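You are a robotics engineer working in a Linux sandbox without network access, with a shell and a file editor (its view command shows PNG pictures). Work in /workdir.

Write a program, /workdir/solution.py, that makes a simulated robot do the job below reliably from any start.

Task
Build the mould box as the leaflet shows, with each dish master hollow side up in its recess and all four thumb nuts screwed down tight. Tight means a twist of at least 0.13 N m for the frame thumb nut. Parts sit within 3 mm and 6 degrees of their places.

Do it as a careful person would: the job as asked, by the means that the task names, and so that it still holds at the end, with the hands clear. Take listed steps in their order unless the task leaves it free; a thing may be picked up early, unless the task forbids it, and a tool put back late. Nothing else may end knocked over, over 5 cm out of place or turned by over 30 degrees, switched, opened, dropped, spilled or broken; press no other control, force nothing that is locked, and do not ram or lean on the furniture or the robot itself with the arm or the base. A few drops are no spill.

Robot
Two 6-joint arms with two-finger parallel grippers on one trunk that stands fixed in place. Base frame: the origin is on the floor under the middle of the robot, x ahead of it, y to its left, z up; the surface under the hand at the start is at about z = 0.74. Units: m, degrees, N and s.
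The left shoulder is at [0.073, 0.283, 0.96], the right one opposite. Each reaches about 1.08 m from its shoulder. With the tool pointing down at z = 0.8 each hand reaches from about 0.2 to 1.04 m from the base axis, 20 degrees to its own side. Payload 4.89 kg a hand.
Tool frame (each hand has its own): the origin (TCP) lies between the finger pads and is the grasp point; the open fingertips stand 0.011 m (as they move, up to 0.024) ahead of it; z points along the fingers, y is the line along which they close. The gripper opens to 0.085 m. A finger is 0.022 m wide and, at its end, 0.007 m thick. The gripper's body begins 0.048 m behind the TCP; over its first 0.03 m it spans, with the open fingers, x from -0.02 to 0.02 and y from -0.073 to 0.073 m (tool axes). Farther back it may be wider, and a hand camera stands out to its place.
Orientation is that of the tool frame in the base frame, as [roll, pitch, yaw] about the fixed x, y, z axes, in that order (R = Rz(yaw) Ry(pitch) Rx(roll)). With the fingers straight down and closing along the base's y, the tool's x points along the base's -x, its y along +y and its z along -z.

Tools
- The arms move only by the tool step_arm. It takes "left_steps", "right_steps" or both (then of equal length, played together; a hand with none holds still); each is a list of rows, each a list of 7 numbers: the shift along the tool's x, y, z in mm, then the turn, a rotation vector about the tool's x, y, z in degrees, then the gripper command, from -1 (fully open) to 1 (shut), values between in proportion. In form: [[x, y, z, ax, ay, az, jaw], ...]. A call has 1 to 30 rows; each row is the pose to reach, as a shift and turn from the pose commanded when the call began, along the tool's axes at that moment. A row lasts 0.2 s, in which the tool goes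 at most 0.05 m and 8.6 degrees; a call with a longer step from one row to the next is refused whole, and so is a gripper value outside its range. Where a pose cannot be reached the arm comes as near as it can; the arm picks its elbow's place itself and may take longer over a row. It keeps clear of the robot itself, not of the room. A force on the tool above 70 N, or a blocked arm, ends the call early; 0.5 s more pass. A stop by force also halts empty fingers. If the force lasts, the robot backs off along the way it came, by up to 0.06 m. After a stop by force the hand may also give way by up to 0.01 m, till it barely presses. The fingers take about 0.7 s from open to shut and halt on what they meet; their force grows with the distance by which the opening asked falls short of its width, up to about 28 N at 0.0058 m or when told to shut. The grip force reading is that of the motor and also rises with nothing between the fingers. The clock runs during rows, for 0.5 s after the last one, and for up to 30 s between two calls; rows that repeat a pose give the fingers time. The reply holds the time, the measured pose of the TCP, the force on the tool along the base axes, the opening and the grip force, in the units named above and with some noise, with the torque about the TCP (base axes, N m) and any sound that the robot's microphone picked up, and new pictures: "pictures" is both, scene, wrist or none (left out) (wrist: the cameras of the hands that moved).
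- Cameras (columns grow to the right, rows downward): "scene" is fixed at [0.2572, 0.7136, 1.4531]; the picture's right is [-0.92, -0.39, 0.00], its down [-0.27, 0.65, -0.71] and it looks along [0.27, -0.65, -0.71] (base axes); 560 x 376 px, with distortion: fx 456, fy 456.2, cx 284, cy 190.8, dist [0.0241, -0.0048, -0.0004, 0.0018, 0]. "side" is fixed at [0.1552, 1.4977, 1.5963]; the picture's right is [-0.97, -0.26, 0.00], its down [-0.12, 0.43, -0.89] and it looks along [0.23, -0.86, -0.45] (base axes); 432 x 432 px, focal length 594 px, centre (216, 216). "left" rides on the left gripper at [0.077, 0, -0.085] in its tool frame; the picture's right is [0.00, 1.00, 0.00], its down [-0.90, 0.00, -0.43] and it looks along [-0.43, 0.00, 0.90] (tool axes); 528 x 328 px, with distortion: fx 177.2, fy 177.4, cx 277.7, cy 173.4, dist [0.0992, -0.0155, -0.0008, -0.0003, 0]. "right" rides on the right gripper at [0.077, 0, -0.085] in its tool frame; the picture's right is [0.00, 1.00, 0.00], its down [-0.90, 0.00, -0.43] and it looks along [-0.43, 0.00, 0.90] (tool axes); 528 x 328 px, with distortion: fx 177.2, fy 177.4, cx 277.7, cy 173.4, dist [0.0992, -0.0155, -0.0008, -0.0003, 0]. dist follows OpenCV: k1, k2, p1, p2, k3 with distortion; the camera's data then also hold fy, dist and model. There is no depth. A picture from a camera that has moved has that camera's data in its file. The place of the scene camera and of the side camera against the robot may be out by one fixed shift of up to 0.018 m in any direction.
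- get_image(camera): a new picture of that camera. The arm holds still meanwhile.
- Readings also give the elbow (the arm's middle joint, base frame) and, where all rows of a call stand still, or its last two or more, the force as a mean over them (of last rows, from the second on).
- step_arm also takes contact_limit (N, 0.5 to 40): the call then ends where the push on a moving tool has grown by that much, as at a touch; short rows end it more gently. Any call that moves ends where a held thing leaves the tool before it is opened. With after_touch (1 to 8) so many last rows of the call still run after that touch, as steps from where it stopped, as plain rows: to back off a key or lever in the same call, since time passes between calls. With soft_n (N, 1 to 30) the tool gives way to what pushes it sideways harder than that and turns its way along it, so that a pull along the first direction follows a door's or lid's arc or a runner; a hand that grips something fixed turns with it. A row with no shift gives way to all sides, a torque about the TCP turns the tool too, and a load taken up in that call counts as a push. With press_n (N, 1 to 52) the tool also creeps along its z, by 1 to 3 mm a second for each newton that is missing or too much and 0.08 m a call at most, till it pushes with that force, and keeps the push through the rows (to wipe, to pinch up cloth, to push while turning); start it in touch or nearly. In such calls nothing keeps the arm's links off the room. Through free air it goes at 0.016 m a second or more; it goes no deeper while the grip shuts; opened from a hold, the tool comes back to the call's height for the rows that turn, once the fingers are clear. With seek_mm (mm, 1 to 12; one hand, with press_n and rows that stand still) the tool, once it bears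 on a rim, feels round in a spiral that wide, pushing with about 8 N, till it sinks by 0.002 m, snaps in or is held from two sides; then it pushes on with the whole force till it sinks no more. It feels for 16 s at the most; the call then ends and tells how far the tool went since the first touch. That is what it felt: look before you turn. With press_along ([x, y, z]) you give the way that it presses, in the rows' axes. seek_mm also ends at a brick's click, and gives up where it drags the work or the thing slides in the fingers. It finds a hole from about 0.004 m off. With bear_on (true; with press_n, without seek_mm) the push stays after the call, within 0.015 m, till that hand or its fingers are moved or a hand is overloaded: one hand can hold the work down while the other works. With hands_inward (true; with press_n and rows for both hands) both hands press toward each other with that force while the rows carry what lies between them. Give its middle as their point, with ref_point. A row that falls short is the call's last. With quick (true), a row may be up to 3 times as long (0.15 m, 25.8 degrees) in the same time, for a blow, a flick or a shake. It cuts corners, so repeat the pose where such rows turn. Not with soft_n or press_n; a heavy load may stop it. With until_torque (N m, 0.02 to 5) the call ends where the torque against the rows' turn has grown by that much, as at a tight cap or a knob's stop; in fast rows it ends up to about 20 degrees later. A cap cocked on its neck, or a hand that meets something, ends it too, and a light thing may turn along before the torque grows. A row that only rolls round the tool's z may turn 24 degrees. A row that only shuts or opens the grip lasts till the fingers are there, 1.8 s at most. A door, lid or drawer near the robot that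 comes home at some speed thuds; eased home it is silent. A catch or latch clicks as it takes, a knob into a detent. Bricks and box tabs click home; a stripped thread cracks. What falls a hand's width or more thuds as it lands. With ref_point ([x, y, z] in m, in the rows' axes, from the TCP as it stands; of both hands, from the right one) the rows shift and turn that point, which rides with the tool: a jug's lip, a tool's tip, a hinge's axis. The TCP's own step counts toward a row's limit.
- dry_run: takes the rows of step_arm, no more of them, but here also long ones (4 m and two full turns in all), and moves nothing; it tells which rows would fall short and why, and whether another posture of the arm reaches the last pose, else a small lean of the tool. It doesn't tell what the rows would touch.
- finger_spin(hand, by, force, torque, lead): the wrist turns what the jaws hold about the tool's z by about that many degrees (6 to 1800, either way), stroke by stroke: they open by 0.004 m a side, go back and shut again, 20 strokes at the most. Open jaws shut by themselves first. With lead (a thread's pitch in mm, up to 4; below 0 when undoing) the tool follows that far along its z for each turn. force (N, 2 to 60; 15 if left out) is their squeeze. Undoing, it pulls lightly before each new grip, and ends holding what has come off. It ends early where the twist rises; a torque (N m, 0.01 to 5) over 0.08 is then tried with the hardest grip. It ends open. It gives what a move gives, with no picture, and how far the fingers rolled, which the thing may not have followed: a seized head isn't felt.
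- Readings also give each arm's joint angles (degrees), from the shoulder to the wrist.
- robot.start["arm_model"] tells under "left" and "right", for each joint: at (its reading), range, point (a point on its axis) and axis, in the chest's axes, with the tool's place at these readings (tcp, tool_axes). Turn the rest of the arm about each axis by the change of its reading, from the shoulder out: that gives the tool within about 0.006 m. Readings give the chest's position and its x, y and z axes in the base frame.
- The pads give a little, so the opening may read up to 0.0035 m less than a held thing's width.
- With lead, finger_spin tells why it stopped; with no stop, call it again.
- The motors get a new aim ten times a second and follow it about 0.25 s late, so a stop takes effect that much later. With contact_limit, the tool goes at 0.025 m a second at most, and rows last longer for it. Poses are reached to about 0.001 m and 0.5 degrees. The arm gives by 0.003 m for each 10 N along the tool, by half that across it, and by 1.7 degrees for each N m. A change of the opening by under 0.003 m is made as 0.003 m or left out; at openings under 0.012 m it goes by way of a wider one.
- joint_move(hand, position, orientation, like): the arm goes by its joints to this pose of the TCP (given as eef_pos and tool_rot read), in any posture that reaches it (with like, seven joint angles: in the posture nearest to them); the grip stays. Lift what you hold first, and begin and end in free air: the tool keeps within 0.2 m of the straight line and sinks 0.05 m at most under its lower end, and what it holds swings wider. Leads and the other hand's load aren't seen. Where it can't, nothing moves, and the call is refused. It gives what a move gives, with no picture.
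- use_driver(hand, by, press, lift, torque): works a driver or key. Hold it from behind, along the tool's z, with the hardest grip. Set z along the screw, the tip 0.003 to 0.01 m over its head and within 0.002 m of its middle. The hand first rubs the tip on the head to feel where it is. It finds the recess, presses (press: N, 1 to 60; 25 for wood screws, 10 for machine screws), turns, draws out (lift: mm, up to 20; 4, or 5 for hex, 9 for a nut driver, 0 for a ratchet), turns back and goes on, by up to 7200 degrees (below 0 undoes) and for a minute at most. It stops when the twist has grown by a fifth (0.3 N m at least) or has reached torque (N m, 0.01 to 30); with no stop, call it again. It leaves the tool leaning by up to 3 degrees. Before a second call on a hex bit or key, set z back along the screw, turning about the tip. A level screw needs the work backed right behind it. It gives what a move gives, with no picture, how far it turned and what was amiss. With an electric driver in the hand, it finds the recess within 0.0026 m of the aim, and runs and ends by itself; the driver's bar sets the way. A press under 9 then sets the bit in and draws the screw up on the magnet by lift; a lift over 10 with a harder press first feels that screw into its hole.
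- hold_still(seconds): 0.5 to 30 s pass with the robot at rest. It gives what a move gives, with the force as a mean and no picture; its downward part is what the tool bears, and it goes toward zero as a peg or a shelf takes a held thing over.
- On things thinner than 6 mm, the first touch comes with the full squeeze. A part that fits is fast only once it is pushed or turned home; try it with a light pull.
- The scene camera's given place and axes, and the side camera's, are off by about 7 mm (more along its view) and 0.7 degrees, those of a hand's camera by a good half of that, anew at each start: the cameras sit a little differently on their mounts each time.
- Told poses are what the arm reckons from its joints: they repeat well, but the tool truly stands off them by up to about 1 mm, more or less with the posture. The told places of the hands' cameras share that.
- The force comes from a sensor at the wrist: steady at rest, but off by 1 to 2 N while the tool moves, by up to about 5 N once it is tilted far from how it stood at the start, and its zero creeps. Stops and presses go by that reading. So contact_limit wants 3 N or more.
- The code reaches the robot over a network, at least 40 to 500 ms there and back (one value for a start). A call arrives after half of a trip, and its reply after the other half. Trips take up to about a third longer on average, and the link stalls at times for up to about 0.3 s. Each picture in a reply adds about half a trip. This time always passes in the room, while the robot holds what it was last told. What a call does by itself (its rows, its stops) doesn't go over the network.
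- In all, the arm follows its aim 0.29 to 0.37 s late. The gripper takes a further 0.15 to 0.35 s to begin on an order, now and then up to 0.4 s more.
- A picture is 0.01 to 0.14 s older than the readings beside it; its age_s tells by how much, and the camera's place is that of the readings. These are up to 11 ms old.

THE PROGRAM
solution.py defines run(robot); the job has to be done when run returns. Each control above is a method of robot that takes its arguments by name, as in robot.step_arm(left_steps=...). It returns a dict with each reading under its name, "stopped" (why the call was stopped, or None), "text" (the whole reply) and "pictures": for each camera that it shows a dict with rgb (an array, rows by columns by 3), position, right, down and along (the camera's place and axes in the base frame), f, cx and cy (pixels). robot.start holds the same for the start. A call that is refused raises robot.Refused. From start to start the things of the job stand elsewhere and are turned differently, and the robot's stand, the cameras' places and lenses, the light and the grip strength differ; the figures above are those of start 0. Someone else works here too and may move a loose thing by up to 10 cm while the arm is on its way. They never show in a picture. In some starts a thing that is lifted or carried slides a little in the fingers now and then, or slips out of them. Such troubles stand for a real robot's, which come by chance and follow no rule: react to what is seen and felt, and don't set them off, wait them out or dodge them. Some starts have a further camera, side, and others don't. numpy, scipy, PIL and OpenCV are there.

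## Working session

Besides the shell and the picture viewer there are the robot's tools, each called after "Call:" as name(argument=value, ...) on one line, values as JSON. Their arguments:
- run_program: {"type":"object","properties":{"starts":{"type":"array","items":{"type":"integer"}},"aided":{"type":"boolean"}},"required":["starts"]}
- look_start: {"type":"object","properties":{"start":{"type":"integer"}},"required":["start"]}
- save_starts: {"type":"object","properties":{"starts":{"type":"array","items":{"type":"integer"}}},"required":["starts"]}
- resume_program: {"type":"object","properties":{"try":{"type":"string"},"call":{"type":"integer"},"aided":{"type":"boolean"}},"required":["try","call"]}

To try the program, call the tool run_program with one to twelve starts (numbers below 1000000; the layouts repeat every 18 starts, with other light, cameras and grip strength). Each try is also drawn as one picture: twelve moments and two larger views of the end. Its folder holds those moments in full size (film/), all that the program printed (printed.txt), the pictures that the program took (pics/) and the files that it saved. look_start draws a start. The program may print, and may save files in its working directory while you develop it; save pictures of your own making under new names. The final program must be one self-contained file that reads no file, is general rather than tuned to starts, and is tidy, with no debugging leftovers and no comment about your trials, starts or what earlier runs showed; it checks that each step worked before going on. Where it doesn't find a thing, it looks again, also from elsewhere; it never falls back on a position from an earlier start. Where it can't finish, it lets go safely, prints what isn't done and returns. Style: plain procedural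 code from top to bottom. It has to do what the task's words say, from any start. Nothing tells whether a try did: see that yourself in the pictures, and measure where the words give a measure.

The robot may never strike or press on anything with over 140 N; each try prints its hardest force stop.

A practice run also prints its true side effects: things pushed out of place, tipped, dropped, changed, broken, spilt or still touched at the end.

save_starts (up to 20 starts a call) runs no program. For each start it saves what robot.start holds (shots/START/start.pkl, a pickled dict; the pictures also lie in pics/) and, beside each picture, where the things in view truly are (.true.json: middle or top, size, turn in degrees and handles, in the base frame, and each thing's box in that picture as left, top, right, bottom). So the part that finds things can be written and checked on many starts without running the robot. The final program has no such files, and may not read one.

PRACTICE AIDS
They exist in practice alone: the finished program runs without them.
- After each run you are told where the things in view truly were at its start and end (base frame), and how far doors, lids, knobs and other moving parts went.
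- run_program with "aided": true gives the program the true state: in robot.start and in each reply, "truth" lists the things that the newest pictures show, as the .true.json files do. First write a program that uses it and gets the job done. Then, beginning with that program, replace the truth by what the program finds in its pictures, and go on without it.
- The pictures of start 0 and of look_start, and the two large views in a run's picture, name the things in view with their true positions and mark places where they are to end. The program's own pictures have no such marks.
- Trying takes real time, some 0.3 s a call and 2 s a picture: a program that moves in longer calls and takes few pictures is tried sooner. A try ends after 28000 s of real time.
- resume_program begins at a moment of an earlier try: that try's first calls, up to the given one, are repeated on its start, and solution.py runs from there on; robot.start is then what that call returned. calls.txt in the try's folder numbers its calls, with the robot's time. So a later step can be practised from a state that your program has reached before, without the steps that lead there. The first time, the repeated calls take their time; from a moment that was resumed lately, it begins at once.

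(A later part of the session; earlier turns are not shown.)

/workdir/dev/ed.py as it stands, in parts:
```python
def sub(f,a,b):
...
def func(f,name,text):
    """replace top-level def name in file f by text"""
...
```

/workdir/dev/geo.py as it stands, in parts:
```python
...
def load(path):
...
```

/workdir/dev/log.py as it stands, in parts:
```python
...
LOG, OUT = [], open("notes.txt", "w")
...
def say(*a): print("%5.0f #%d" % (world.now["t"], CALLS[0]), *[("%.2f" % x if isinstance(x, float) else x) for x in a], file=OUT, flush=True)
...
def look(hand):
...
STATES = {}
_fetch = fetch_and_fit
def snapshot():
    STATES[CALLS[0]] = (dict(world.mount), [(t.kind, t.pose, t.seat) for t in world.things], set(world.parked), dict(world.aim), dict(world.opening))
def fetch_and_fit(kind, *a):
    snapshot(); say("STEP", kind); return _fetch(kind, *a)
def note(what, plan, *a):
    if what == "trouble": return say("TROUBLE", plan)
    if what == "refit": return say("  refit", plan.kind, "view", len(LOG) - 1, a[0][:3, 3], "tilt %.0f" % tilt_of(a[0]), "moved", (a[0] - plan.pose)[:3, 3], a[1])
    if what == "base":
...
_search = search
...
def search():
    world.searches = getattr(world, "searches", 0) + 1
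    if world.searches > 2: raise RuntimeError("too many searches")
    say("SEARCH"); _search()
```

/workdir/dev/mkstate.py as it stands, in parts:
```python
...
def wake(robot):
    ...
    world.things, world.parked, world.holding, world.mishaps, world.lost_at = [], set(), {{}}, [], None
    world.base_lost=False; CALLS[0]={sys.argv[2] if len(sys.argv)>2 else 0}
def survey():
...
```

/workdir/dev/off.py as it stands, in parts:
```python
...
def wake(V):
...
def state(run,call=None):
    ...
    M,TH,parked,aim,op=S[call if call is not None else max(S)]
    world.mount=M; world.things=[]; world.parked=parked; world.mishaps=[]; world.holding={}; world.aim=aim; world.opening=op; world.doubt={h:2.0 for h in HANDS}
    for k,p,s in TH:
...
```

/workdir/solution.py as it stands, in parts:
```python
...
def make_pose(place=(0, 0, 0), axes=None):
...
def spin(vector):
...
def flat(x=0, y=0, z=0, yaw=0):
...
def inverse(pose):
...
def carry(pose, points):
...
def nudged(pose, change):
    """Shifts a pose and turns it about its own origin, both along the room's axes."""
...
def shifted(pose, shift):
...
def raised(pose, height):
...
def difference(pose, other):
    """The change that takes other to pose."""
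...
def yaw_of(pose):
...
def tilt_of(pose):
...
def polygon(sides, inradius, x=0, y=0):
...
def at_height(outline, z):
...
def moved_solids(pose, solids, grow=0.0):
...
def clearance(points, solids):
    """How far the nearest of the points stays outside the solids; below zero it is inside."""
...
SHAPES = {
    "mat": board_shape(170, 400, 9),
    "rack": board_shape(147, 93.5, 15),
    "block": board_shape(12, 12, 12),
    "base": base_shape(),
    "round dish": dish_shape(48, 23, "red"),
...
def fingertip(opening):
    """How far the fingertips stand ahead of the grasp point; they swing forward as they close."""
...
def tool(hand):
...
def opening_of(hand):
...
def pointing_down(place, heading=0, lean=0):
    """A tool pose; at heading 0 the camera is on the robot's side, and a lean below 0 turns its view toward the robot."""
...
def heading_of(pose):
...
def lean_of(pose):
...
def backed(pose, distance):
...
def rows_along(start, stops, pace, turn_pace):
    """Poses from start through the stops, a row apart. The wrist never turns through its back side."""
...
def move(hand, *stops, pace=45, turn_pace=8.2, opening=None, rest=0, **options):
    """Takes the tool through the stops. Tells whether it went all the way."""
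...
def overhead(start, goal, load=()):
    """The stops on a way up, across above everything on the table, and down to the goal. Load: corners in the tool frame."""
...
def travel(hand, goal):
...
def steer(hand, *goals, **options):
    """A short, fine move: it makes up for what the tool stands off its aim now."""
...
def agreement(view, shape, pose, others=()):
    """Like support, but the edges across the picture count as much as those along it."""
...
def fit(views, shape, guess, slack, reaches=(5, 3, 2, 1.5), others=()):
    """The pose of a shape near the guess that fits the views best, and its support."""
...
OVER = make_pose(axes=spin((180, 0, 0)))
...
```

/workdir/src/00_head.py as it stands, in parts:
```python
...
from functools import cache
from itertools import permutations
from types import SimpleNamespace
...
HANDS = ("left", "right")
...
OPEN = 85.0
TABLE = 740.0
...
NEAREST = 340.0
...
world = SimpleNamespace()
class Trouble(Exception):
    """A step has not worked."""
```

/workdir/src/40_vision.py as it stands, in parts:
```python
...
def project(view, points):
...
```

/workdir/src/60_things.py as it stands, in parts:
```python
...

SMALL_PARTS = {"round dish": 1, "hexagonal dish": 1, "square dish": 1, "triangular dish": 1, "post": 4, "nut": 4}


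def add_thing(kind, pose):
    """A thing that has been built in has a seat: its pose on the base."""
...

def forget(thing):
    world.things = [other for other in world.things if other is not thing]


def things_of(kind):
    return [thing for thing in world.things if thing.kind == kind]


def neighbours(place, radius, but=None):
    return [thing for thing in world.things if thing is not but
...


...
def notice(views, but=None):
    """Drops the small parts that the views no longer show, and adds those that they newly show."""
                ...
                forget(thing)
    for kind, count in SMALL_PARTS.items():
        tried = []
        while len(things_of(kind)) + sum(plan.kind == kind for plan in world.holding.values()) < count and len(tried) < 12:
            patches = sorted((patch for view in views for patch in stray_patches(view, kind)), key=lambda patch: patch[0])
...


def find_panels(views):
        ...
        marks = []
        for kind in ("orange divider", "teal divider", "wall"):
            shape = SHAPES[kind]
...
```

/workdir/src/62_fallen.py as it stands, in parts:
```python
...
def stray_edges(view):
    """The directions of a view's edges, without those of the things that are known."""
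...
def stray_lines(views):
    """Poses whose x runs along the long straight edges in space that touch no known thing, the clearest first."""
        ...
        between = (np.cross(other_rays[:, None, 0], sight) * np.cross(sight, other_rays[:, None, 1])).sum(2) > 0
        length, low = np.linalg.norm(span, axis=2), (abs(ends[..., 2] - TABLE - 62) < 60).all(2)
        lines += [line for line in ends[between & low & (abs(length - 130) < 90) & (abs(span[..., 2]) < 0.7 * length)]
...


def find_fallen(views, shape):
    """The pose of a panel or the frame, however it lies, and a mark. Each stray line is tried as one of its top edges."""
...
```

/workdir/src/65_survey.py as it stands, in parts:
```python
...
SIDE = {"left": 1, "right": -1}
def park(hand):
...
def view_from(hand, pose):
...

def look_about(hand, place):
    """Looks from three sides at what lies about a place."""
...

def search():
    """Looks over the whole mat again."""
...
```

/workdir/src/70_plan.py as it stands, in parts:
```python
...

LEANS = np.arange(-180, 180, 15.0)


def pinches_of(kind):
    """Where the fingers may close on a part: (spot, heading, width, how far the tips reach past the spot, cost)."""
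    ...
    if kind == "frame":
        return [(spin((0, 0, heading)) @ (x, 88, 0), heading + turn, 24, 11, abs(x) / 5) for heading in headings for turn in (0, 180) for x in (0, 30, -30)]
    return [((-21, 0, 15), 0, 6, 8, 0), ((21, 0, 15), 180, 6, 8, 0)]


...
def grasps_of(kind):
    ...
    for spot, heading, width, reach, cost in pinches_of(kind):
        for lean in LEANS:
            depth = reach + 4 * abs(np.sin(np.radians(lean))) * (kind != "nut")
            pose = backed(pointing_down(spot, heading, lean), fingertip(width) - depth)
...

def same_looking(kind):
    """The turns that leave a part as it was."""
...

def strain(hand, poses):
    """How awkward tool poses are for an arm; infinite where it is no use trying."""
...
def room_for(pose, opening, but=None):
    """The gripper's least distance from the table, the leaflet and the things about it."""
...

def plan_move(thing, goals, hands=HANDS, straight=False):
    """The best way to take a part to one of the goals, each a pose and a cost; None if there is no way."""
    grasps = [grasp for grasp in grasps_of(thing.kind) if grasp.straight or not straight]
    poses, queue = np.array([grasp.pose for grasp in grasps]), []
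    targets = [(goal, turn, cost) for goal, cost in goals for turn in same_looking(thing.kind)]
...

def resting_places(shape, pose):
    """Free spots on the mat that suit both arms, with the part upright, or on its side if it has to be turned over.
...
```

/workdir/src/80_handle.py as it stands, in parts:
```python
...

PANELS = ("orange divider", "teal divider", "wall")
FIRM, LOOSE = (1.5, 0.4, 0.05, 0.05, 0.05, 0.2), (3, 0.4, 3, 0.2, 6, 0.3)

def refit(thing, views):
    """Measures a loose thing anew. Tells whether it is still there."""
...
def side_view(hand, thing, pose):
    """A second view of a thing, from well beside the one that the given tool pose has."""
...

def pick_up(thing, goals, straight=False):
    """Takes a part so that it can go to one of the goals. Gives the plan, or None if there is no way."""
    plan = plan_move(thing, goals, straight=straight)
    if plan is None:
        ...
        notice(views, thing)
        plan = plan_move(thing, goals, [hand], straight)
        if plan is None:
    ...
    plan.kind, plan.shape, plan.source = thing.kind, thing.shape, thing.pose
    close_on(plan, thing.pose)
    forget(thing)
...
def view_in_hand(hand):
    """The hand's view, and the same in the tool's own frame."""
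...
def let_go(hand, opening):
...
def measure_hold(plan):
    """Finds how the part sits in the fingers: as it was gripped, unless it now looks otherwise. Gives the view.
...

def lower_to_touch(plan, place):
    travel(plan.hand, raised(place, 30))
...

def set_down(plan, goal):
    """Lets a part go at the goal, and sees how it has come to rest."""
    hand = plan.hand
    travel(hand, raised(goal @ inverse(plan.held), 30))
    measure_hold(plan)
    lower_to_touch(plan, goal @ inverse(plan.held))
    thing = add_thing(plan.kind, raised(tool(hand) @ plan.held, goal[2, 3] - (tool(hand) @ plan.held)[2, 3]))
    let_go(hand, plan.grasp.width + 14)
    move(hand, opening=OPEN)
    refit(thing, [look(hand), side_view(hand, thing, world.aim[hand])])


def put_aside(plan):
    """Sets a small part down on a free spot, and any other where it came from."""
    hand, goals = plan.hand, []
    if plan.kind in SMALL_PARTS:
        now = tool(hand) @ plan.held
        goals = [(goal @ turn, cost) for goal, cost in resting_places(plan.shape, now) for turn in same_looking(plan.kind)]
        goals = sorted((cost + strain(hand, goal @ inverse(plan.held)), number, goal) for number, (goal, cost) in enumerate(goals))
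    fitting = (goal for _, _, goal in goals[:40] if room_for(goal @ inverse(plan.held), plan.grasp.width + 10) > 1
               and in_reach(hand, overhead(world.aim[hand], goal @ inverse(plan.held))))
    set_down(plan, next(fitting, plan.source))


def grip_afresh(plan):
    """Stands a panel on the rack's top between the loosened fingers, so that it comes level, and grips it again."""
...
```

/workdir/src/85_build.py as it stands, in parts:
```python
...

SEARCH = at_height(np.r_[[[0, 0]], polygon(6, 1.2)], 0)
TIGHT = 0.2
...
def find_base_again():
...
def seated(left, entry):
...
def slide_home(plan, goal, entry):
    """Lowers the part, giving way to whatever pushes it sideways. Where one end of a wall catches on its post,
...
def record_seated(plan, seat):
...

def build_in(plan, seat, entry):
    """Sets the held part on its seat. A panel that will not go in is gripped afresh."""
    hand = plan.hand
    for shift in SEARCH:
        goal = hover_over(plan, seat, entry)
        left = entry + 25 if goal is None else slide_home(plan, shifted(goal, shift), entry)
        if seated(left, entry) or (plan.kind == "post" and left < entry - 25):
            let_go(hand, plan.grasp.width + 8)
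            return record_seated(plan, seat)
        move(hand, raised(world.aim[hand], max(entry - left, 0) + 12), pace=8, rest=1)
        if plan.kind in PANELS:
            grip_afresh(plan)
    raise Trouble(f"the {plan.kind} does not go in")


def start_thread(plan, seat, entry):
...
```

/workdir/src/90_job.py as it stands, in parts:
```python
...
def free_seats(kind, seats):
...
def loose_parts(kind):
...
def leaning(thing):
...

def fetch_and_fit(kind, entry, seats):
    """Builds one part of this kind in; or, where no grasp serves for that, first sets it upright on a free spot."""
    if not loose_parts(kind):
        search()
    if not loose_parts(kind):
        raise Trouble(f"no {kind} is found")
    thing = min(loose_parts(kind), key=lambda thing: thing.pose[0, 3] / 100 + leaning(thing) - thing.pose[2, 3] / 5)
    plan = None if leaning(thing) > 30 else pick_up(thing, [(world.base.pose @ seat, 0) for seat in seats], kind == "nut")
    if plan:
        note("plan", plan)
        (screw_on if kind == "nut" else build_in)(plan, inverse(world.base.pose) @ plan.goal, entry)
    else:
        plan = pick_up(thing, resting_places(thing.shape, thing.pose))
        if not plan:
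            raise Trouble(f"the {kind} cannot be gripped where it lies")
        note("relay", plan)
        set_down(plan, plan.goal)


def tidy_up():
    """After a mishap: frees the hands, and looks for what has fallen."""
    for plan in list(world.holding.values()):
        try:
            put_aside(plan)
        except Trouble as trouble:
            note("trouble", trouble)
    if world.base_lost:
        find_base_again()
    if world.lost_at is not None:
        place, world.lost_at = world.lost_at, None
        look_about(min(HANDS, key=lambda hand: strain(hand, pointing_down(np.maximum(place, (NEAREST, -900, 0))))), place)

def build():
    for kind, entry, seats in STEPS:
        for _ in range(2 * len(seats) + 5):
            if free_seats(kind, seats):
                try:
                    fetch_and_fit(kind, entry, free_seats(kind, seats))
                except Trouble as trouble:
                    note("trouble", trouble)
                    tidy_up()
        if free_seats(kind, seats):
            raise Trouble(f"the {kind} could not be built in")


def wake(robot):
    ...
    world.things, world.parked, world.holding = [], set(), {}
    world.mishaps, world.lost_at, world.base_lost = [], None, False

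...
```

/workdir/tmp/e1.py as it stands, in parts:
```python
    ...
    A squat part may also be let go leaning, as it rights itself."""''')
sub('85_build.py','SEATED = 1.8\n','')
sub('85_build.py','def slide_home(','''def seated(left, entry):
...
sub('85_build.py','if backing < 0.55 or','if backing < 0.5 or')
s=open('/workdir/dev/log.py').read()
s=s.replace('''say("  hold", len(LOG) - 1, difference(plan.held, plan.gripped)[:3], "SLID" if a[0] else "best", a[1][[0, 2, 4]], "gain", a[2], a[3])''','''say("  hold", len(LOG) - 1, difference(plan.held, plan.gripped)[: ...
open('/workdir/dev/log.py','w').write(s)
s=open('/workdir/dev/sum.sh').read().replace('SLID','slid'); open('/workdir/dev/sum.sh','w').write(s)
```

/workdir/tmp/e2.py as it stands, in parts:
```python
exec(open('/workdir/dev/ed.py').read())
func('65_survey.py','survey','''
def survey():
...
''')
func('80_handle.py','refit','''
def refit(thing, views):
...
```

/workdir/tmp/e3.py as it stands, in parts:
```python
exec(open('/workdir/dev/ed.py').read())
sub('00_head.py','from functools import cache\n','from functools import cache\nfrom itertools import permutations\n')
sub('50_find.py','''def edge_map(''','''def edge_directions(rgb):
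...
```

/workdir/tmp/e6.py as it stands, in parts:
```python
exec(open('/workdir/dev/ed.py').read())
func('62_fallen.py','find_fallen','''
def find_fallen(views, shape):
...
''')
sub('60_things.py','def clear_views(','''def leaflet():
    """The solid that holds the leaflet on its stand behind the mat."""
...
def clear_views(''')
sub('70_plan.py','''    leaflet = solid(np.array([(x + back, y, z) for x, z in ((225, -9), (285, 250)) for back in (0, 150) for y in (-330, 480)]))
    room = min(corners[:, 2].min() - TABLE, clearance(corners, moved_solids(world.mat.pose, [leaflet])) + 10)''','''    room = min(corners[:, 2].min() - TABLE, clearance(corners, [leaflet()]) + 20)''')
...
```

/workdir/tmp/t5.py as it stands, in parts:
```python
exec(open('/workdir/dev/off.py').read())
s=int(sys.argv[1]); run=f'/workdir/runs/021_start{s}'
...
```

```bash
cd /workdir && cp -r src tmp/src_1840 && cat > tmp/e7.py <<'EOF'
exec(open('/workdir/dev/ed.py').read())
sub('60_things.py','''SMALL_PARTS = {"round dish": 1, "hexagonal dish": 1, "square dish": 1, "triangular dish": 1, "post": 4, "nut": 4}
''','''SMALL_PARTS = ("round dish", "hexagonal dish", "square dish", "triangular dish", "post", "nut")
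PANELS = ("orange divider", "teal divider", "wall")
''')
sub('60_things.py','def neighbours(','''def missing(kind):
    wanted = 4 if kind in ("post", "wall", "nut") else 1
    return len(things_of(kind)) + sum(plan.kind == kind for plan in world.holding.values()) < wanted


def same_looking(kind):
    """The turns that leave a part as it was."""
    turns = [flat(yaw=yaw) for yaw in np.arange(0, 360, max(360 / SHAPES[kind].sides, 30))]
    return turns + [turn @ OVER for turn in turns if kind in ("post", "nut", "wall", "frame")]


def neighbours(''')
func('70_plan.py','same_looking','')
sub('60_things.py','for kind, count in SMALL_PARTS.items():','for kind in SMALL_PARTS:')
sub('60_things.py','while len(things_of(kind)) + sum(plan.kind == kind for plan in world.holding.values()) < count and len(tried) < 12:','while missing(kind) and len(tried) < 12:')
sub('60_things.py','for kind in ("orange divider", "teal divider", "wall"):','for kind in PANELS:')
sub('80_handle.py','PANELS = ("orange divider", "teal divider", "wall")\n','')
sub('62_fallen.py','''(abs(ends[..., 2] - TABLE - 62) < 60).all(2)''','''(abs(ends[..., 2] - TABLE - 62) < 60).all(2) & (ends[..., 0].max(2) > world.mat.pose[0, 3] - 240)''')
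func('65_survey.py','use','''
def other_than(hand):
    return HANDS[1 - HANDS.index(hand)]


def use(hand):
    """Takes the other hand out of the way."""
    park(other_than(hand))
    world.parked.discard(hand)
''')
func('65_survey.py','sweep','''
def sweep(hand):
    """Close views over this hand's half of the mat."""
    places = carry(world.mat.pose, [(x, SIDE[hand] * y, 165) for x, y in ((-90, 60), (-90, 220), (-90, 380), (110, 360), (110, 190))])
    return [view_from(hand, pointing_down(np.maximum(place, (NEAREST, -900, 0)), 0, -12)) for place in places]
''')
func('65_survey.py','look_about','''
def look_about(place):
    """Looks from four sides at what lies about a place, and books the missing parts that are there."""
    hand = "left" if place[1] > 0 else "right"
    x, world.opening[hand] = np.clip(place[0], NEAREST + 40, max(NEAREST + 40, world.mat.pose[0, 3] + 70)), OPEN
    views = [view_from(hand, pointing_down((x + ahead, place[1] - heading / 2, TABLE + 200), heading, lean))
             for heading, ahead, lean in ((-60, -10, -10), (0, -40, -5), (0, 90, -25), (60, -10, -10))]
    note("about", place)
    for kind in filter(missing, PANELS + ("frame",)):
        pose, mark = find_fallen(views, SHAPES[kind])
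        note("found", kind, pose, mark)
        if mark > 0.38:
            add_thing(kind, min((pose @ turn for turn in same_looking(kind)), key=tilt_of))
    notice(views)
''')
func('65_survey.py','search','''
def search(kind):
    """Looks over the whole mat for a missing part."""
    for x, y in ((-90, -270), (90, -270), (90, -90), (-90, -90), (-90, 130), (90, 130), (90, 350), (-90, 350), (0, -440)):
        if missing(kind):
            look_about(carry(world.mat.pose, (x, y, 0)))
''')
sub('70_plan.py','''    return [((-21, 0, 15), 0, 6, 8, 0), ((21, 0, 15), 180, 6, 8, 0)]
''','''    return [((-side * x, 0, 15), 90 - 90 * side, 6, 8, 60 * (x != 21)) for side in (1, -1) for x in (21, 55, -21, -55)]
''')
sub('70_plan.py','''        for lean in LEANS:
''','''        for lean in np.arange(-30, 31, 15) if kind in PANELS else np.arange(-180, 180, 15):
''')
sub('70_plan.py','LEANS = np.arange(-180, 180, 15.0)\n\n\n','')
sub('70_plan.py','''def strain(''','''def grasps_across(kind):
    """The grasps across the width of a panel that lies on its face."""
    grasps, edges = [], SHAPES[kind].edges
    for x in np.outer((1, -1), {"wall": (0, 25, 50), "orange divider": (22, 50), "teal divider": (0, 35, 62)}[kind]).flat:
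        heights = edges[abs(edges[:, 0] - x) < 11, 2]
        width, spot = np.ptp(heights), (x, 0, (heights.min() + heights.max()) / 2)
        for face, heading, reach in product((90, -90), (0, 180), (8, 4, 1.5)):
            pose = make_pose(spot, spin((face, 0, 0))) @ backed(pointing_down((0, 0, 0), heading), fingertip(width) - reach)
            grasps.append(SimpleNamespace(pose=pose, width=width, cost=2 * (8 - reach) + abs(abs(x) - 35) / 5))
    return grasps


def strain(''')
sub('00_head.py','import permutations','import permutations, product')
sub('70_plan.py','''def plan_move(thing, goals, hands=HANDS, straight=False):''','''def plan_move(thing, goals, grasps, hands):''')
sub('70_plan.py','''    grasps = [grasp for grasp in grasps_of(thing.kind) if grasp.straight or not straight]
''','')
sub('70_plan.py','''for x in (0, 30, -30)]
''','''for x in (0, 30, -30)]
''')
sub('70_plan.py','''heading + turn, 24, 11, abs(x) / 5) for heading in headings for turn in (0, 180) for x in (0, 30, -30)]''','''heading + turn, 24, reach, abs(x) / 5 + 3 * (11 - reach))
                for heading in headings for turn in (0, 180) for x in (0, 30, -30) for reach in (11, 2.5)]''')
func('70_plan.py','resting_places','''
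def free_spots(half_length, size):
    """The three best spots on the mat, within both arms' reach, for a thing that long along x and that thick: (cost, pose)."""
    core, spots = [(x, 0, z) for x in np.linspace(-half_length, half_length, 9) for z in (7, 16)], []
    for x, y, yaw in product(range(-130, 131, 20), range(-180, 361, 20), (0, 90) if half_length else (0,)):
        spot = world.mat.pose @ flat(x, y, 0, yaw)
        near = [other for other in neighbours(spot[:3, 3], 90 + half_length) if other.kind != "mat"]
        room = clearance(carry(spot, core), [planes for other in near for planes in moved_solids(other.pose, other.shape.solids)]) - size
        cost = max(strain(hand, pointing_down(spot[:3, 3])) for hand in HANDS) + 2 * max(0, 50 - room)
        if room > 15 and np.isfinite(cost) and abs(x) + half_length * (yaw == 0) < 165:
            spots.append((cost + abs(y) / 40, spot))
    return sorted(spots, key=lambda pair: pair[0])[:9:4]


def resting_places(kind, pose):
    """Where a part may stand upright, or on its side if it has to be turned over: (pose, cost).
    A squat part may also be let go leaning, as it rights itself."""
    shape, goals = SHAPES[kind], []
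    size = np.linalg.norm(shape.corners[:, :2], axis=1).max()
    if kind in PANELS:
        return [(raised(spot, -shape.corners[:, 2].min()), cost) for cost, spot in free_spots(size, 3)]
    spots = free_spots(0, size)
    for tilt in [90] if shape.hollow and tilt_of(pose) > 110 else [0] if kind in ("post", "frame") else [0, 40]:
        lies = make_pose(axes=spin((0, tilt, 0)))
        yaws = np.arange(0, 360 if tilt else max(360 / shape.sides, 30), 30)
        goals += [(spot @ flat(0, 0, -carry(lies, shape.corners)[:, 2].min(), yaw) @ lies, cost + tilt) for cost, spot in spots for yaw in yaws]
    return goals
''')
sub('80_handle.py','def pick_up(thing, goals, straight=False):','def pick_up(thing, goals, grasps, hands=HANDS):')
sub('80_handle.py','plan = plan_move(thing, goals, straight=straight)','plan = plan_move(thing, goals, grasps, hands)')
sub('80_handle.py','plan = plan_move(thing, goals, [hand], straight)','plan = plan_move(thing, goals, grasps, [hand])')
sub('80_handle.py','''            forget(thing)
            look_about(hand, thing.pose[:3, 3])
''','''            lose(thing)
''')
sub('60_things.py','def things_of(','''def lose(thing):
    forget(thing)
    world.lost_at = thing.pose[:3, 3]


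def things_of(''')
func('80_handle.py','close_on','''
def close_on(plan, pose):
    """Grips the part that has this pose, and notes how it looks in the fingers."""
    hand, centred = plan.hand, inverse(plan.grasp.pose)
    move(hand, opening=0)
    if abs(opening_of(hand) - plan.grasp.width + 0.5) > 3:
        note("missed", plan)
        world.mishaps.append(world.aim[hand])
        let_go(hand, plan.opening)
        raise Trouble(f"the grip missed the {plan.kind}")
    guess = nudged(centred, difference(inverse(tool(hand)) @ pose, centred) * (1, 0, 1, 0, 1, 0))
    inside = view_in_hand(hand)[1]
    plan.held = plan.gripped = fit([inside], plan.shape, guess, FIRM, (3, 2, 1.5))[0]
    plan.seeming = fit([inside], plan.shape, plan.held, LOOSE, (2, 1.5))[0]
    note("gripped", plan, guess, agreement(inside, plan.shape, plan.held))
    world.holding[hand] = plan
''')
func('80_handle.py','lower_to_touch','')
func('80_handle.py','set_down','''
def set_down(plan, goal):
    """Lowers a part at the goal till it touches, lets it go, and sees how it has come to rest."""
    hand = plan.hand
    travel(hand, raised(goal @ inverse(plan.held), 30))
    measure_hold(plan)
    steer(hand, raised(goal @ inverse(plan.held), 15), raised(goal @ inverse(plan.held), -80), pace=4, contact_limit=3)
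    thing = add_thing(plan.kind, raised(tool(hand) @ plan.held, goal[2, 3] - (tool(hand) @ plan.held)[2, 3]))
    let_go(hand, plan.grasp.width + 14)
    move(hand, opening=OPEN)
    if not refit(thing, [look(hand), side_view(hand, thing, world.aim[hand])]):
        lose(thing)
''')
func('80_handle.py','put_aside','''
def put_aside(plan):
    """Sets the held part down on a free spot, or else where it came from."""
    hand, back = plan.hand, inverse(plan.held)
    goals = [(goal @ turn, cost) for goal, cost in resting_places(plan.kind, tool(hand) @ plan.held) for turn in same_looking(plan.kind)]
    goals.sort(key=lambda pair: pair[1] + strain(hand, pair[0] @ back))
    fitting = (goal for goal, _ in goals[:40] if strain(hand, goal @ back) < np.inf and room_for(goal @ back, plan.grasp.width + 14) > 1
               and in_reach(hand, overhead(world.aim[hand], goal @ back)))
    set_down(plan, next(fitting, plan.source))
''')
func('80_handle.py','grip_afresh','''
def meeting_place(giver):
    """Where a panel changes hands: its face toward the one hand, its top toward the other."""
    return make_pose((480, 0, TABLE + 210), spin((45 * SIDE[giver], 0, 0)))


def hand_over(plan):
    """The other hand takes a panel that is held across its width by its faces, and stands it up."""
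    giver, taker = plan.hand, other_than(plan.hand)
    travel(giver, plan.goal @ inverse(plan.held))
    panel = tool(giver) @ plan.held
    pinches = [turn @ backed(pointing_down((x, 0, 15)), fingertip(6) - 8) for turn in same_looking(plan.kind) for x in range(-60, 61, 5)]
    pinch = min((pinch for pinch in pinches if abs(pinch[0, 3] - plan.grasp.pose[0, 3]) > 54),
                key=lambda pinch: strain(taker, panel @ pinch) + abs(pinch[0, 3]))
    taken = SimpleNamespace(**{**vars(plan), "hand": taker, "opening": 40, "grasp": SimpleNamespace(pose=pinch, width=6)})
    world.parked.discard(taker)
    move(taker, backed(panel @ pinch, 60), opening=taken.opening, rest=1)
    if not steer(taker, panel @ pinch, pace=5, contact_limit=5):
        let_go(taker, taken.opening)
        use(giver)
        raise Trouble(f"the other hand does not get to the {plan.kind}")
    close_on(taken, panel)
    let_go(giver, OPEN - 10)
    use(taker)
    put_aside(taken)
''')
sub('85_build.py','SEARCH = at_height(np.r_[[[0, 0]], polygon(6, 1.2)], 0)','SEARCH = at_height(np.array([(0, 0), (0, 0.9), (0, -0.9), (1.1, 0.6), (-1.1, -0.6), (1.1, -0.6), (-1.1, 0.6)]), 0)')
func('85_build.py','build_in','''
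def build_in(plan, seat, entry):
    """Sets the held part on its seat. Where it stays on the rim, it is tried a little to the side."""
    hand = plan.hand
    for shift in SEARCH[:3] if plan.kind in PANELS else SEARCH:
        goal = hover_over(plan, seat, entry)
        left = entry + 25 if goal is None else slide_home(plan, shifted(goal, plan.goal[:3, :3] @ shift), entry)
        if seated(left, entry) or (plan.kind == "post" and left < entry - 25):
            let_go(hand, plan.grasp.width + 8)
            return record_seated(plan, seat)
        move(hand, raised(world.aim[hand], max(entry - left, 0) + 12), pace=8, rest=1)
        if plan.kind in PANELS and abs(left - entry) > 2:
            break
    raise Trouble(f"the {plan.kind} does not go in")
''')
func('90_job.py','fetch_and_fit','''
def fetch_and_fit(kind, entry, seats):
    """Builds one part of this kind in; or, where no grasp serves for that, first sets it upright on a free spot."""
    if not loose_parts(kind):
        search(kind)
    if not loose_parts(kind):
        raise Trouble(f"no {kind} is found")
    thing = min(loose_parts(kind), key=awkwardness)
    grasps = [grasp for grasp in grasps_of(kind) if grasp.straight or kind != "nut"]
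    if plan := leaning(thing) < 30 and pick_up(thing, [(world.base.pose @ seat, 0) for seat in seats], grasps):
        note("plan", plan)
        return (screw_on if kind == "nut" else build_in)(plan, inverse(world.base.pose) @ plan.goal, entry)
    if plan := pick_up(thing, resting_places(kind, thing.pose), grasps_of(kind)):
        note("relay", plan)
        return set_down(plan, plan.goal)
    for hand in sorted(HANDS, key=lambda hand: -SIDE[hand] * thing.pose[1, 3]):
        if plan := kind in PANELS and pick_up(thing, [(meeting_place(hand), 0)], grasps_across(kind), [hand]):
            note("relay", plan)
            return hand_over(plan)
    world.snags.append(thing.pose[:3, 3])
    lose(thing)
    raise Trouble(f"the {kind} cannot be gripped where it lies")
''')
sub('90_job.py','def fetch_and_fit(','''def awkwardness(thing):
    """Parts that stand upright, high and near are taken first; those that gave no grasp before, last."""
    snags = sum(np.linalg.norm(place - thing.pose[:3, 3]) < 20 for place in world.snags)
    return thing.pose[0, 3] / 100 + leaning(thing) - thing.pose[2, 3] / 5 + 200 * snags


def fetch_and_fit(''')
func('90_job.py','tidy_up','''
def tidy_up():
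    """After a mishap: frees the hands, and looks for what has fallen or moved."""
    while world.holding:
        put_aside(next(iter(world.holding.values())))
    if world.base_lost:
        find_base_again()
    if world.lost_at is not None:
        place, world.lost_at = world.lost_at, None
        look_about(place)
''')
func('90_job.py','build','''
def build():
    for kind, entry, seats in STEPS:
        for _ in range(2 * len(seats) + 8):
            if free_seats(kind, seats):
                try:
                    tidy_up()
                    fetch_and_fit(kind, entry, free_seats(kind, seats))
                except Trouble as trouble:
                    note("trouble", trouble)
        if free_seats(kind, seats):
            raise Trouble(f"the {kind} could not be built in")
''')
sub('90_job.py','world.mishaps, world.lost_at, world.base_lost = [], None, False','world.mishaps, world.snags, world.lost_at, world.base_lost = [], [], None, False')
s=open('/workdir/dev/log.py').read()
s=s.replace('''    if what == "refit":''','''    if what == "fallen": return
    if what == "about":
        LOG[-4].about = (plan, [(t.kind, t.pose, t.seat) for t in world.things]); return say("  ABOUT", len(LOG) - 4, plan)
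    if what == "found": return say("  FOUND", plan, None if a[0] is None else (a[0][:3, 3], "tilt %.0f" % tilt_of(a[0])), a[1])
    if what == "refit":''')
s=s.replace('def search():','def search(kind):').replace('_search()','_search(kind)').replace('world.searches > 2','world.searches > 1')
open('/workdir/dev/log.py','w').write(s)
s=open('/workdir/dev/mkstate.py').read().replace('world.base_lost=False;','world.base_lost=False; world.snags=[];'); open('/workdir/dev/mkstate.py','w').write(s)
s=open('/workdir/dev/off.py').read().replace('world.mishaps=[];','world.mishaps=[]; world.snags=[];'); open('/workdir/dev/off.py','w').write(s)
s=open('/workdir/dev/sum.sh').read().replace('relay','relay\\|FOUND\\|DROP').replace('\\|reach',''); open('/workdir/dev/sum.sh','w').write(s)
EOF
python3 tmp/e7.py && cat > dev/forcedrop.py <<'EOF'

DROPS = {"orange divider": 1, "teal divider": 1, "wall": 3, "frame": 1}
_hover = hover_over
def hover_over(plan, seat, entry):
    if DROPS.get(plan.kind, 0) > 0 and not getattr(world, "dropped", None) == (plan.kind, len(loose_parts(plan.kind))):
        if not hasattr(world, "rng"): world.rng = np.random.default_rng(int(abs(world.base.pose[0, 3])) + SEED)
        DROPS[plan.kind] -= 1; hand = plan.hand; world.dropped = (plan.kind, len(loose_parts(plan.kind)))
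        goal = raised(plan.goal @ inverse(plan.held), entry + 25)
        rows = rows_along(world.aim[hand], overhead(world.aim[hand], goal, [carry(plan.held, plan.shape.corners)]), 35, 8.2)
        i = int(world.rng.integers(2, 13))
        move(hand, *rows[:i], pace=36)
        del world.holding[hand]
        move(hand, opening=plan.grasp.width + 5)
        world.lost_at = tool(hand)[:3, 3]
        say("DROP", plan.kind, i, len(rows), world.lost_at)
        raise Trouble("dropped on purpose")
    return _hover(plan, seat, entry)
SEED = 0
STEPS = STEPS[:-1]
EOF
dev/build.sh dev/log.py dev/forcedrop.py; python3 -m pyflakes solution.py 2>&1 | head; cat > tmp/t6.py <<'EOF'
exec(open('/workdir/dev/off.py').read())
def use(h): pass
def in_reach(*a): return True
run='/workdir/runs/021_start13'
S=pickle.load(open(run+'/states.pkl','rb')); state(run,min(S))
for kind,pose in (('orange divider',make_pose((459,-127,775),spin((0,0,102))@spin((90,0,0)))),('wall',make_pose((520,-215,780),spin((0,0,70))@spin((-90,0,0))))):
    t=add_thing(kind,pose); t0=time.time()
    g=resting_places(kind,pose); print([(p[:3,3],round(yaw_of(p)),round(c)) for p,c in g],time.time()-t0)
    print(plan_move(t,g,grasps_of(kind),HANDS))
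    for h in HANDS:
        p=plan_move(t,[(meeting_place(h),0)],grasps_across(kind),[h])
        print(h,p and (p.cost,p.grasp.width,p.grasp.pose[:3,3],heading_of(pose@p.grasp.pose),heading_of(p.goal@p.grasp.pose),lean_of(p.goal@p.grasp.pose)),time.time()-t0)
    forget(t)
EOF
python3 tmp/t6.py
```

```text
python3.13: No module named pyflakes
[] 0.34592580795288086
None
left (np.float64(84.16193672675178), np.float64(40.0), array([-22. ,  14.4,   3. ]), np.float64(102.0), np.float64(0.0), np.float64(44.99999999999997)) 0.48529791831970215
right (np.float64(78.56193672675177), np.float64(40.0), array([-22. ,  14.4,   3. ]), np.float64(-78.00000000000001), np.float64(-9.92312545321743e-15), np.float64(44.99999999999997)) 0.6118371486663818
[] 0.32975101470947266
None
left (np.float64(78.76221203572783), np.float64(50.0), array([ 50. , -12.9,   0. ]), np.float64(70.0), np.float64(0.0), np.float64(45.0)) 0.3661177158355713
right (np.float64(75.76221203572777), np.float64(50.0), array([ 50. , -12.9,   0. ]), np.float64(70.0), np.float64(0.0), np.float64(44.99999999999997)) 0.475233793258667
```

```bash
cd /workdir && cat > tmp/t7.py <<'EOF'
exec(open('/workdir/dev/off.py').read())
for run in sorted(glob.glob('/workdir/runs/0[12][90]_start*')):
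    S=pickle.load(open(run+'/states.pkl','rb')); out=[]
    for kind in ('orange divider','wall'):
        for c in sorted(S):
            state(run,c)
            if sum(t.seat is not None for t in world.things)==(4 if kind!='wall' else 10): break
        out.append([(tuple(int(v) for v in carry(inverse(world.mat.pose),p[:3,3])[:2]),round(yaw_of(p)),round(c)) for p,c in resting_places(kind,np.eye(4))])
    print(run[-10:],*out)
EOF
python3 tmp/t7.py
```

```text
Traceback (most recent call last):
  File "/workdir/tmp/t7.py", line 3, in <module>
    S=pickle.load(open(run+'/states.pkl','rb')); out=[]
                  ~~~~^^^^^^^^^^^^^^^^^^^^^^^^
FileNotFoundError: [Errno 2] No such file or directory: '/workdir/runs/010_start4/states.pkl'
```

```bash
cd /workdir && sed -i "s#glob.glob('/workdir/runs/0\[12\]\[90\]_start\*')#glob.glob('/workdir/runs/019_start*')+glob.glob('/workdir/runs/020_start*')#" tmp/t7.py && python3 tmp/t7.py
```

```text
19_start11 [((-129, 220), 90, 6), ((-129, 260), 90, 17), ((-129, 300), 90, 35)] [((-129, 0), 90, 0), ((-109, -19), 90, 0), ((-109, -39), 90, 1)]
019_start3 [((-130, 120), 90, 3), ((-130, 160), 90, 26), ((-90, 20), 90, 40)] [((-130, 0), 90, 0), ((-110, -19), 90, 0), ((-110, -39), 90, 1)]
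019_start6 [((-130, -59), 91, 28), ((-130, -79), 91, 45), ((29, 140), 1, 48)] [((-130, 0), 91, 0), ((-110, -19), 91, 0), ((-110, -39), 91, 1)]
019_start8 [((-130, 0), 85, 0), ((-110, 20), 85, 0), ((-110, 60), 85, 2)] [((-130, 0), 85, 0), ((-110, -19), 85, 0), ((-110, -39), 85, 1)]
020_start1 [((-89, 160), 89, 11), ((-89, 240), 89, 15), ((-89, 280), 89, 22)] [((-129, 0), 89, 0), ((-129, -19), 89, 1), ((-129, -59), 89, 2)]
020_start2 [((-89, -20), 90, 18), ((-109, -20), 90, 32), ((-129, 259), 90, 34)] [((-129, -20), 90, 0), ((-89, -40), 90, 1), ((-89, -20), 90, 6)]
020_start5 [((-110, 60), 90, 2), ((-110, 140), 90, 4), ((-130, -19), 90, 10)] [((-130, 0), 90, 0), ((-130, 20), 90, 0), ((-90, 20), 90, 0)]
020_start7 [((-130, 260), 85, 40), ((-130, 340), 85, 43), ((-130, 100), 85, 58)] [((-130, 0), 85, 0), ((-110, -19), 85, 0), ((-110, -59), 85, 2)]
```

Call:
run_program(starts=[14,15], aided=true)

```text
start 14: the program ran to its end; ended at 763 s after 421 calls; force stops 0; side effects: none; picture: runs/022_start14/film.png
truly, at the start (base frame, m): mould box base middle [0.626, 0.064, 0.792], turned -90.0 degrees; round dish master middle [0.415, 0.359, 0.761], turned -84.0 degrees; hexagonal dish master middle [0.397, 0.171, 0.759], turned -60.0 degrees; square dish master middle [0.424, 0.479, 0.758], turned -109.0 degrees; triangular dish master middle [0.472, 0.241, 0.761], turned -1.0 degrees; orange divider middle [0.443, -0.22, 0.773], turned -90.0 degrees; teal divider middle [0.495, -0.221, 0.773], turned -90.0 degrees; grooved corner post middle [0.386, 0.291, 0.767], turned -95.0 degrees; grooved corner post middle [0.467, 0.086, 0.776], turned 6.0 degrees; grooved corner post middle [0.479, -0.055, 0.776], turned 61.0 degrees; grooved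 corner post middle [0.382, 0.042, 0.767], turned -6.0 degrees; wall panel middle [0.547, -0.221, 0.775], turned -90.0 degrees; wall panel middle [0.599, -0.221, 0.775], turned -90.0 degrees; wall panel middle [0.651, -0.221, 0.775], turned -90.0 degrees; wall panel middle [0.703, -0.222, 0.775], turned -90.0 degrees; top frame middle [0.636, 0.334, 0.765], turned -90.0 degrees
truly, at the end (base frame, m): mould box base middle [0.626, 0.064, 0.792], turned -90.0 degrees; round dish master middle [0.667, 0.103, 0.778], turned -94.0 degrees; hexagonal dish master middle [0.667, 0.023, 0.778], turned -31.0 degrees; square dish master middle [0.587, 0.103, 0.778], turned -90.0 degrees; triangular dish master middle [0.578, 0.014, 0.778], turned 29.0 degrees; orange divider middle [0.461, -0.164, 0.767], turned -91.0 degrees; teal divider middle [0.495, -0.221, 0.773], turned -90.0 degrees; grooved corner post middle [0.386, 0.291, 0.767], turned -95.0 degrees; grooved corner post middle [0.467, 0.086, 0.776], turned 6.0 degrees; grooved corner post middle [0.479, -0.055, 0.776], turned 61.0 degrees; grooved corner post middle [0.382, 0.042, 0.767], turned -6.0 degrees; wall panel middle [0.547, -0.221, 0.775], turned -90.0 degrees; wall panel middle [0.599, -0.221, 0.775], turned -90.0 degrees; wall panel middle [0.651, -0.222, 0.775], turned -90.0 degrees; wall panel middle [0.703, -0.222, 0.775], turned -90.0 degrees; top frame middle [0.636, 0.334, 0.765], turned -90.0 degrees
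Stopped: the orange divider could not be built in.

start 15: the program ran to its end; ended at 460 s after 269 calls; force stops 0; side effects: none; picture: runs/022_start15/film.png
truly, at the start (base frame, m): mould box base middle [0.727, -0.053, 0.792], turned -179.0 degrees; round dish master middle [0.506, 0.031, 0.76], turned 10.0 degrees; hexagonal dish master middle [0.5, 0.172, 0.757], turned -70.0 degrees; square dish master middle [0.588, 0.369, 0.761], turned -115.0 degrees; triangular dish master middle [0.512, 0.32, 0.76], turned -100.0 degrees; orange divider middle [0.543, -0.308, 0.773], turned -91.0 degrees; teal divider middle [0.595, -0.309, 0.773], turned -91.0 degrees; grooved corner post middle [0.481, -0.084, 0.767], turned 121.0 degrees; grooved corner post middle [0.684, 0.098, 0.776], turned 37.0 degrees; grooved corner post middle [0.583, -0.049, 0.776], turned 24.0 degrees; grooved corner post middle [0.51, -0.249, 0.776], turned -178.0 degrees; wall panel middle [0.647, -0.31, 0.775], turned -91.0 degrees; wall panel middle [0.699, -0.312, 0.775], turned -91.0 degrees; wall panel middle [0.751, -0.313, 0.775], turned -91.0 degrees; wall panel middle [0.803, -0.314, 0.775], turned -91.0 degrees; top frame middle [0.746, 0.242, 0.765], turned -91.0 degrees
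truly, at the end (base frame, m): mould box base middle [0.727, -0.053, 0.792], turned -179.0 degrees; round dish master middle [0.767, -0.093, 0.778], turned 5.0 degrees; hexagonal dish master middle [0.688, -0.093, 0.778], turned -59.0 degrees; square dish master middle [0.767, -0.013, 0.778], turned -90.0 degrees; triangular dish master middle [0.687, -0.012, 0.778], turned -180.0 degrees; orange divider middle [0.543, -0.308, 0.773], turned -91.0 degrees; teal divider middle [0.595, -0.309, 0.773], turned -91.0 degrees; grooved corner post middle [0.481, -0.084, 0.767], turned 121.0 degrees; grooved corner post middle [0.684, 0.098, 0.776], turned 37.0 degrees; grooved corner post middle [0.583, -0.049, 0.776], turned 24.0 degrees; grooved corner post middle [0.51, -0.249, 0.776], turned -178.0 degrees; wall panel middle [0.647, -0.31, 0.775], turned -91.0 degrees; wall panel middle [0.699, -0.312, 0.775], turned -91.0 degrees; wall panel middle [0.751, -0.313, 0.775], turned -91.0 degrees; wall panel middle [0.803, -0.314, 0.775], turned -91.0 degrees; top frame middle [0.746, 0.242, 0.765], turned -91.0 degrees
Stopped: the orange divider could not be built in.
```

```bash
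cd /workdir && for s in 14 15; do grep -A22 -m1 "STEP orange" runs/022_start$s/notes.txt | grep -v "base \[\|hold" | cut -c1-170; echo; done
```

```text
  345 #194 STEP orange divider
  355 #201   refit orange divider view 59 [ 442.5 -220.   772.5] tilt 0 moved [ 0.  -0.1  0. ] 0.90
  364 #206   refit orange divider view 60 [ 442.6 -220.2  772.5] tilt 0 moved [ 0.2 -0.2  0. ] 0.90
  373 #214   gripped 61 [-0.2  0.1 -0. ] seeming [-0.3 -0.3 -0.9] 0.81
  376 #215 plan orange divider left cost 17 open 22 width 6.0 heading -90 lean 0 -> heading -90 [625.9  63.9 787.5]
  379 #217     heard thud
  379 #217 DROP orange divider 6 17 [ 479.2 -141.9  912.9]
  379 #217 TROUBLE dropped on purpose
  396 #226   ABOUT 62 [ 479.2 -141.9  912.9]
  396 #226   FOUND orange divider (array([609.6, 177.3, 794.4]), 'tilt 107') 0.28
  396 #226 STEP orange divider
  396 #226 SEARCH
  414 #234   ABOUT 66 [ 482.9 -206.   748.3]
  414 #234   FOUND orange divider (array([ 495.7, -496.5,  817. ]), 'tilt 52') 0.32
  432 #242   ABOUT 70 [ 662.9 -206.8  748.2]
  432 #242   FOUND orange divider (array([ 576.2, -525. ,  787.8]), 'tilt 74') 0.32
  450 #250   ABOUT 74 [663.7 -26.8 748.3]
  450 #250   FOUND orange divider (array([638.2, 213.6, 771.7]), 'tilt 40') 0.28
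  468 #258   ABOUT 78 [483.7 -26.  748.4]
  468 #258   FOUND orange divider (array([ 455.1, -163.2,  767.7]), 'tilt 91') 0.31
  487 #267   ABOUT 82 [484.7 194.  748.4]
  487 #267   FOUND orange divider (array([642. , 221.2, 766.6]), 'tilt 13') 0.28
  505 #275   ABOUT 86 [664.7 193.2 748.3]

  296 #172 STEP orange divider
  307 #179   refit orange divider view 53 [ 542.6 -308.3  772.9] tilt 0 moved [-0.3  0.2  0. ] 0.92
  315 #185   gripped 54 [-0.3  0.3  0. ] seeming [-0.1 -0.5 -0.1] 0.82
  317 #186 plan orange divider right cost 8 open 22 width 6.1 heading 89 lean 0 -> heading 1 [727.5 -53.1 787.1]
  320 #188 DROP orange divider 2 18 [ 541.7 -329.2  884.5]
  320 #188 TROUBLE dropped on purpose
  334 #196   ABOUT 55 [ 541.7 -329.2  884.5]
  334 #196   FOUND orange divider (array([ 568.5, -631.5,  791.3]), 'tilt 111') 0.31
  334 #196 STEP orange divider
  334 #196 SEARCH
  351 #204   ABOUT 59 [ 583.5 -294.4  748.9]
  351 #204   FOUND orange divider (array([ 676.6, -663.3,  760.2]), 'tilt 128') 0.46
  351 #204 TROUBLE the orange divider cannot be gripped where it lies
  358 #205    stop: stopped in row 13 (right hand): the arm was blocked (forearm on something outside); the commanded pose is now the measured one
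  361 #207    stop: stopped in row 3 (right hand): the arm was blocked (forearm on something outside); the commanded pose is now the measured one
  362 #209    stop: stopped in row 3 (right hand): the arm was blocked; the commanded pose is now the measured one
  365 #211    stop: stopped in row 3 (right hand): the arm was blocked (forearm on something outside); the commanded pose is now the measured one
  365 #212   ABOUT 63 [ 676.6 -663.3  760.2]
  365 #212   FOUND orange divider (array([ 612. , -657.8,  798.4]), 'tilt 141') 0.45
  365 #212 STEP orange divider
  365 #212 TROUBLE the orange divider cannot be gripped where it lies
  371 #213    stop: stopped in row 3 (right hand): the arm was blocked; the commanded pose is now the measured one
  373 #215    stop: stopped in row 3 (right hand): the arm was blocked (forearm on something outside); the commanded pose is now the measured one
```

```bash
cd /workdir && cat > tmp/t8.py <<'EOF'
exec(open('/workdir/dev/off.py').read())
def load(run,i):
    L,M,TH=pickle.load(open('/workdir/runs/'+run+'/log.pkl','rb'))
    world.mount=M; world.doubt={h:2.0 for h in HANDS}; world.things=[]; world.holding={}
    for k,p,st in L[i].about[1]:
        t=add_thing(k,p); t.seat=st
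        if k in('base','mat','rack'): setattr(world,k,t)
    return wake(L[i:i+4])
if __name__=='__main__':
    ims=[]
    for run,i in (('022_start14',62),('022_start15',55)):
        V=load(run,i)
        for v in V: v.strays=stray_edges(v)
        lines=stray_lines(V)
        row=[]
        for v in V[1:3]:
            im=np.uint8(v.rgb).copy()
            for k,l in enumerate(lines):
                a,b=project(v,carry(l,[(-30,0,0),(30,0,0)])); cv2.line(im,np.int32(a),np.int32(b),(255,0,255),1)
            row.append(im)
        row.append(np.uint8(np.dstack([np.linalg.norm(V[2].strays,axis=2).clip(0,1)*255]*3)))
        ims.append(np.hstack(row))
        print([tuple(int(x) for x in l[:3,3]) for l in lines])
    cv2.imwrite('/workdir/tmp/a.png',np.vstack(ims)[...,::-1])
EOF
python3 -W ignore tmp/t8.py
```

```text
[(632, -55, 753), (629, -55, 751), (477, -167, 768), (478, -165, 774), (384, -173, 855), (384, -188, 857), (620, 196, 777), (617, 189, 782), (384, -179, 860), (622, 195, 778), (619, 188, 784), (562, 137, 823), (589, -71, 806), (410, -195, 841), (615, -68, 801), (371, -84, 803)]
[(724, -176, 754), (704, -183, 795), (581, -431, 745), (601, -411, 756), (696, -191, 826), (446, -144, 840), (613, -412, 802), (561, -560, 849), (551, -346, 768), (680, -189, 816), (766, -176, 755), (553, -345, 778), (669, -184, 801), (708, -414, 802), (531, -613, 802), (449, -285, 797)]
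```

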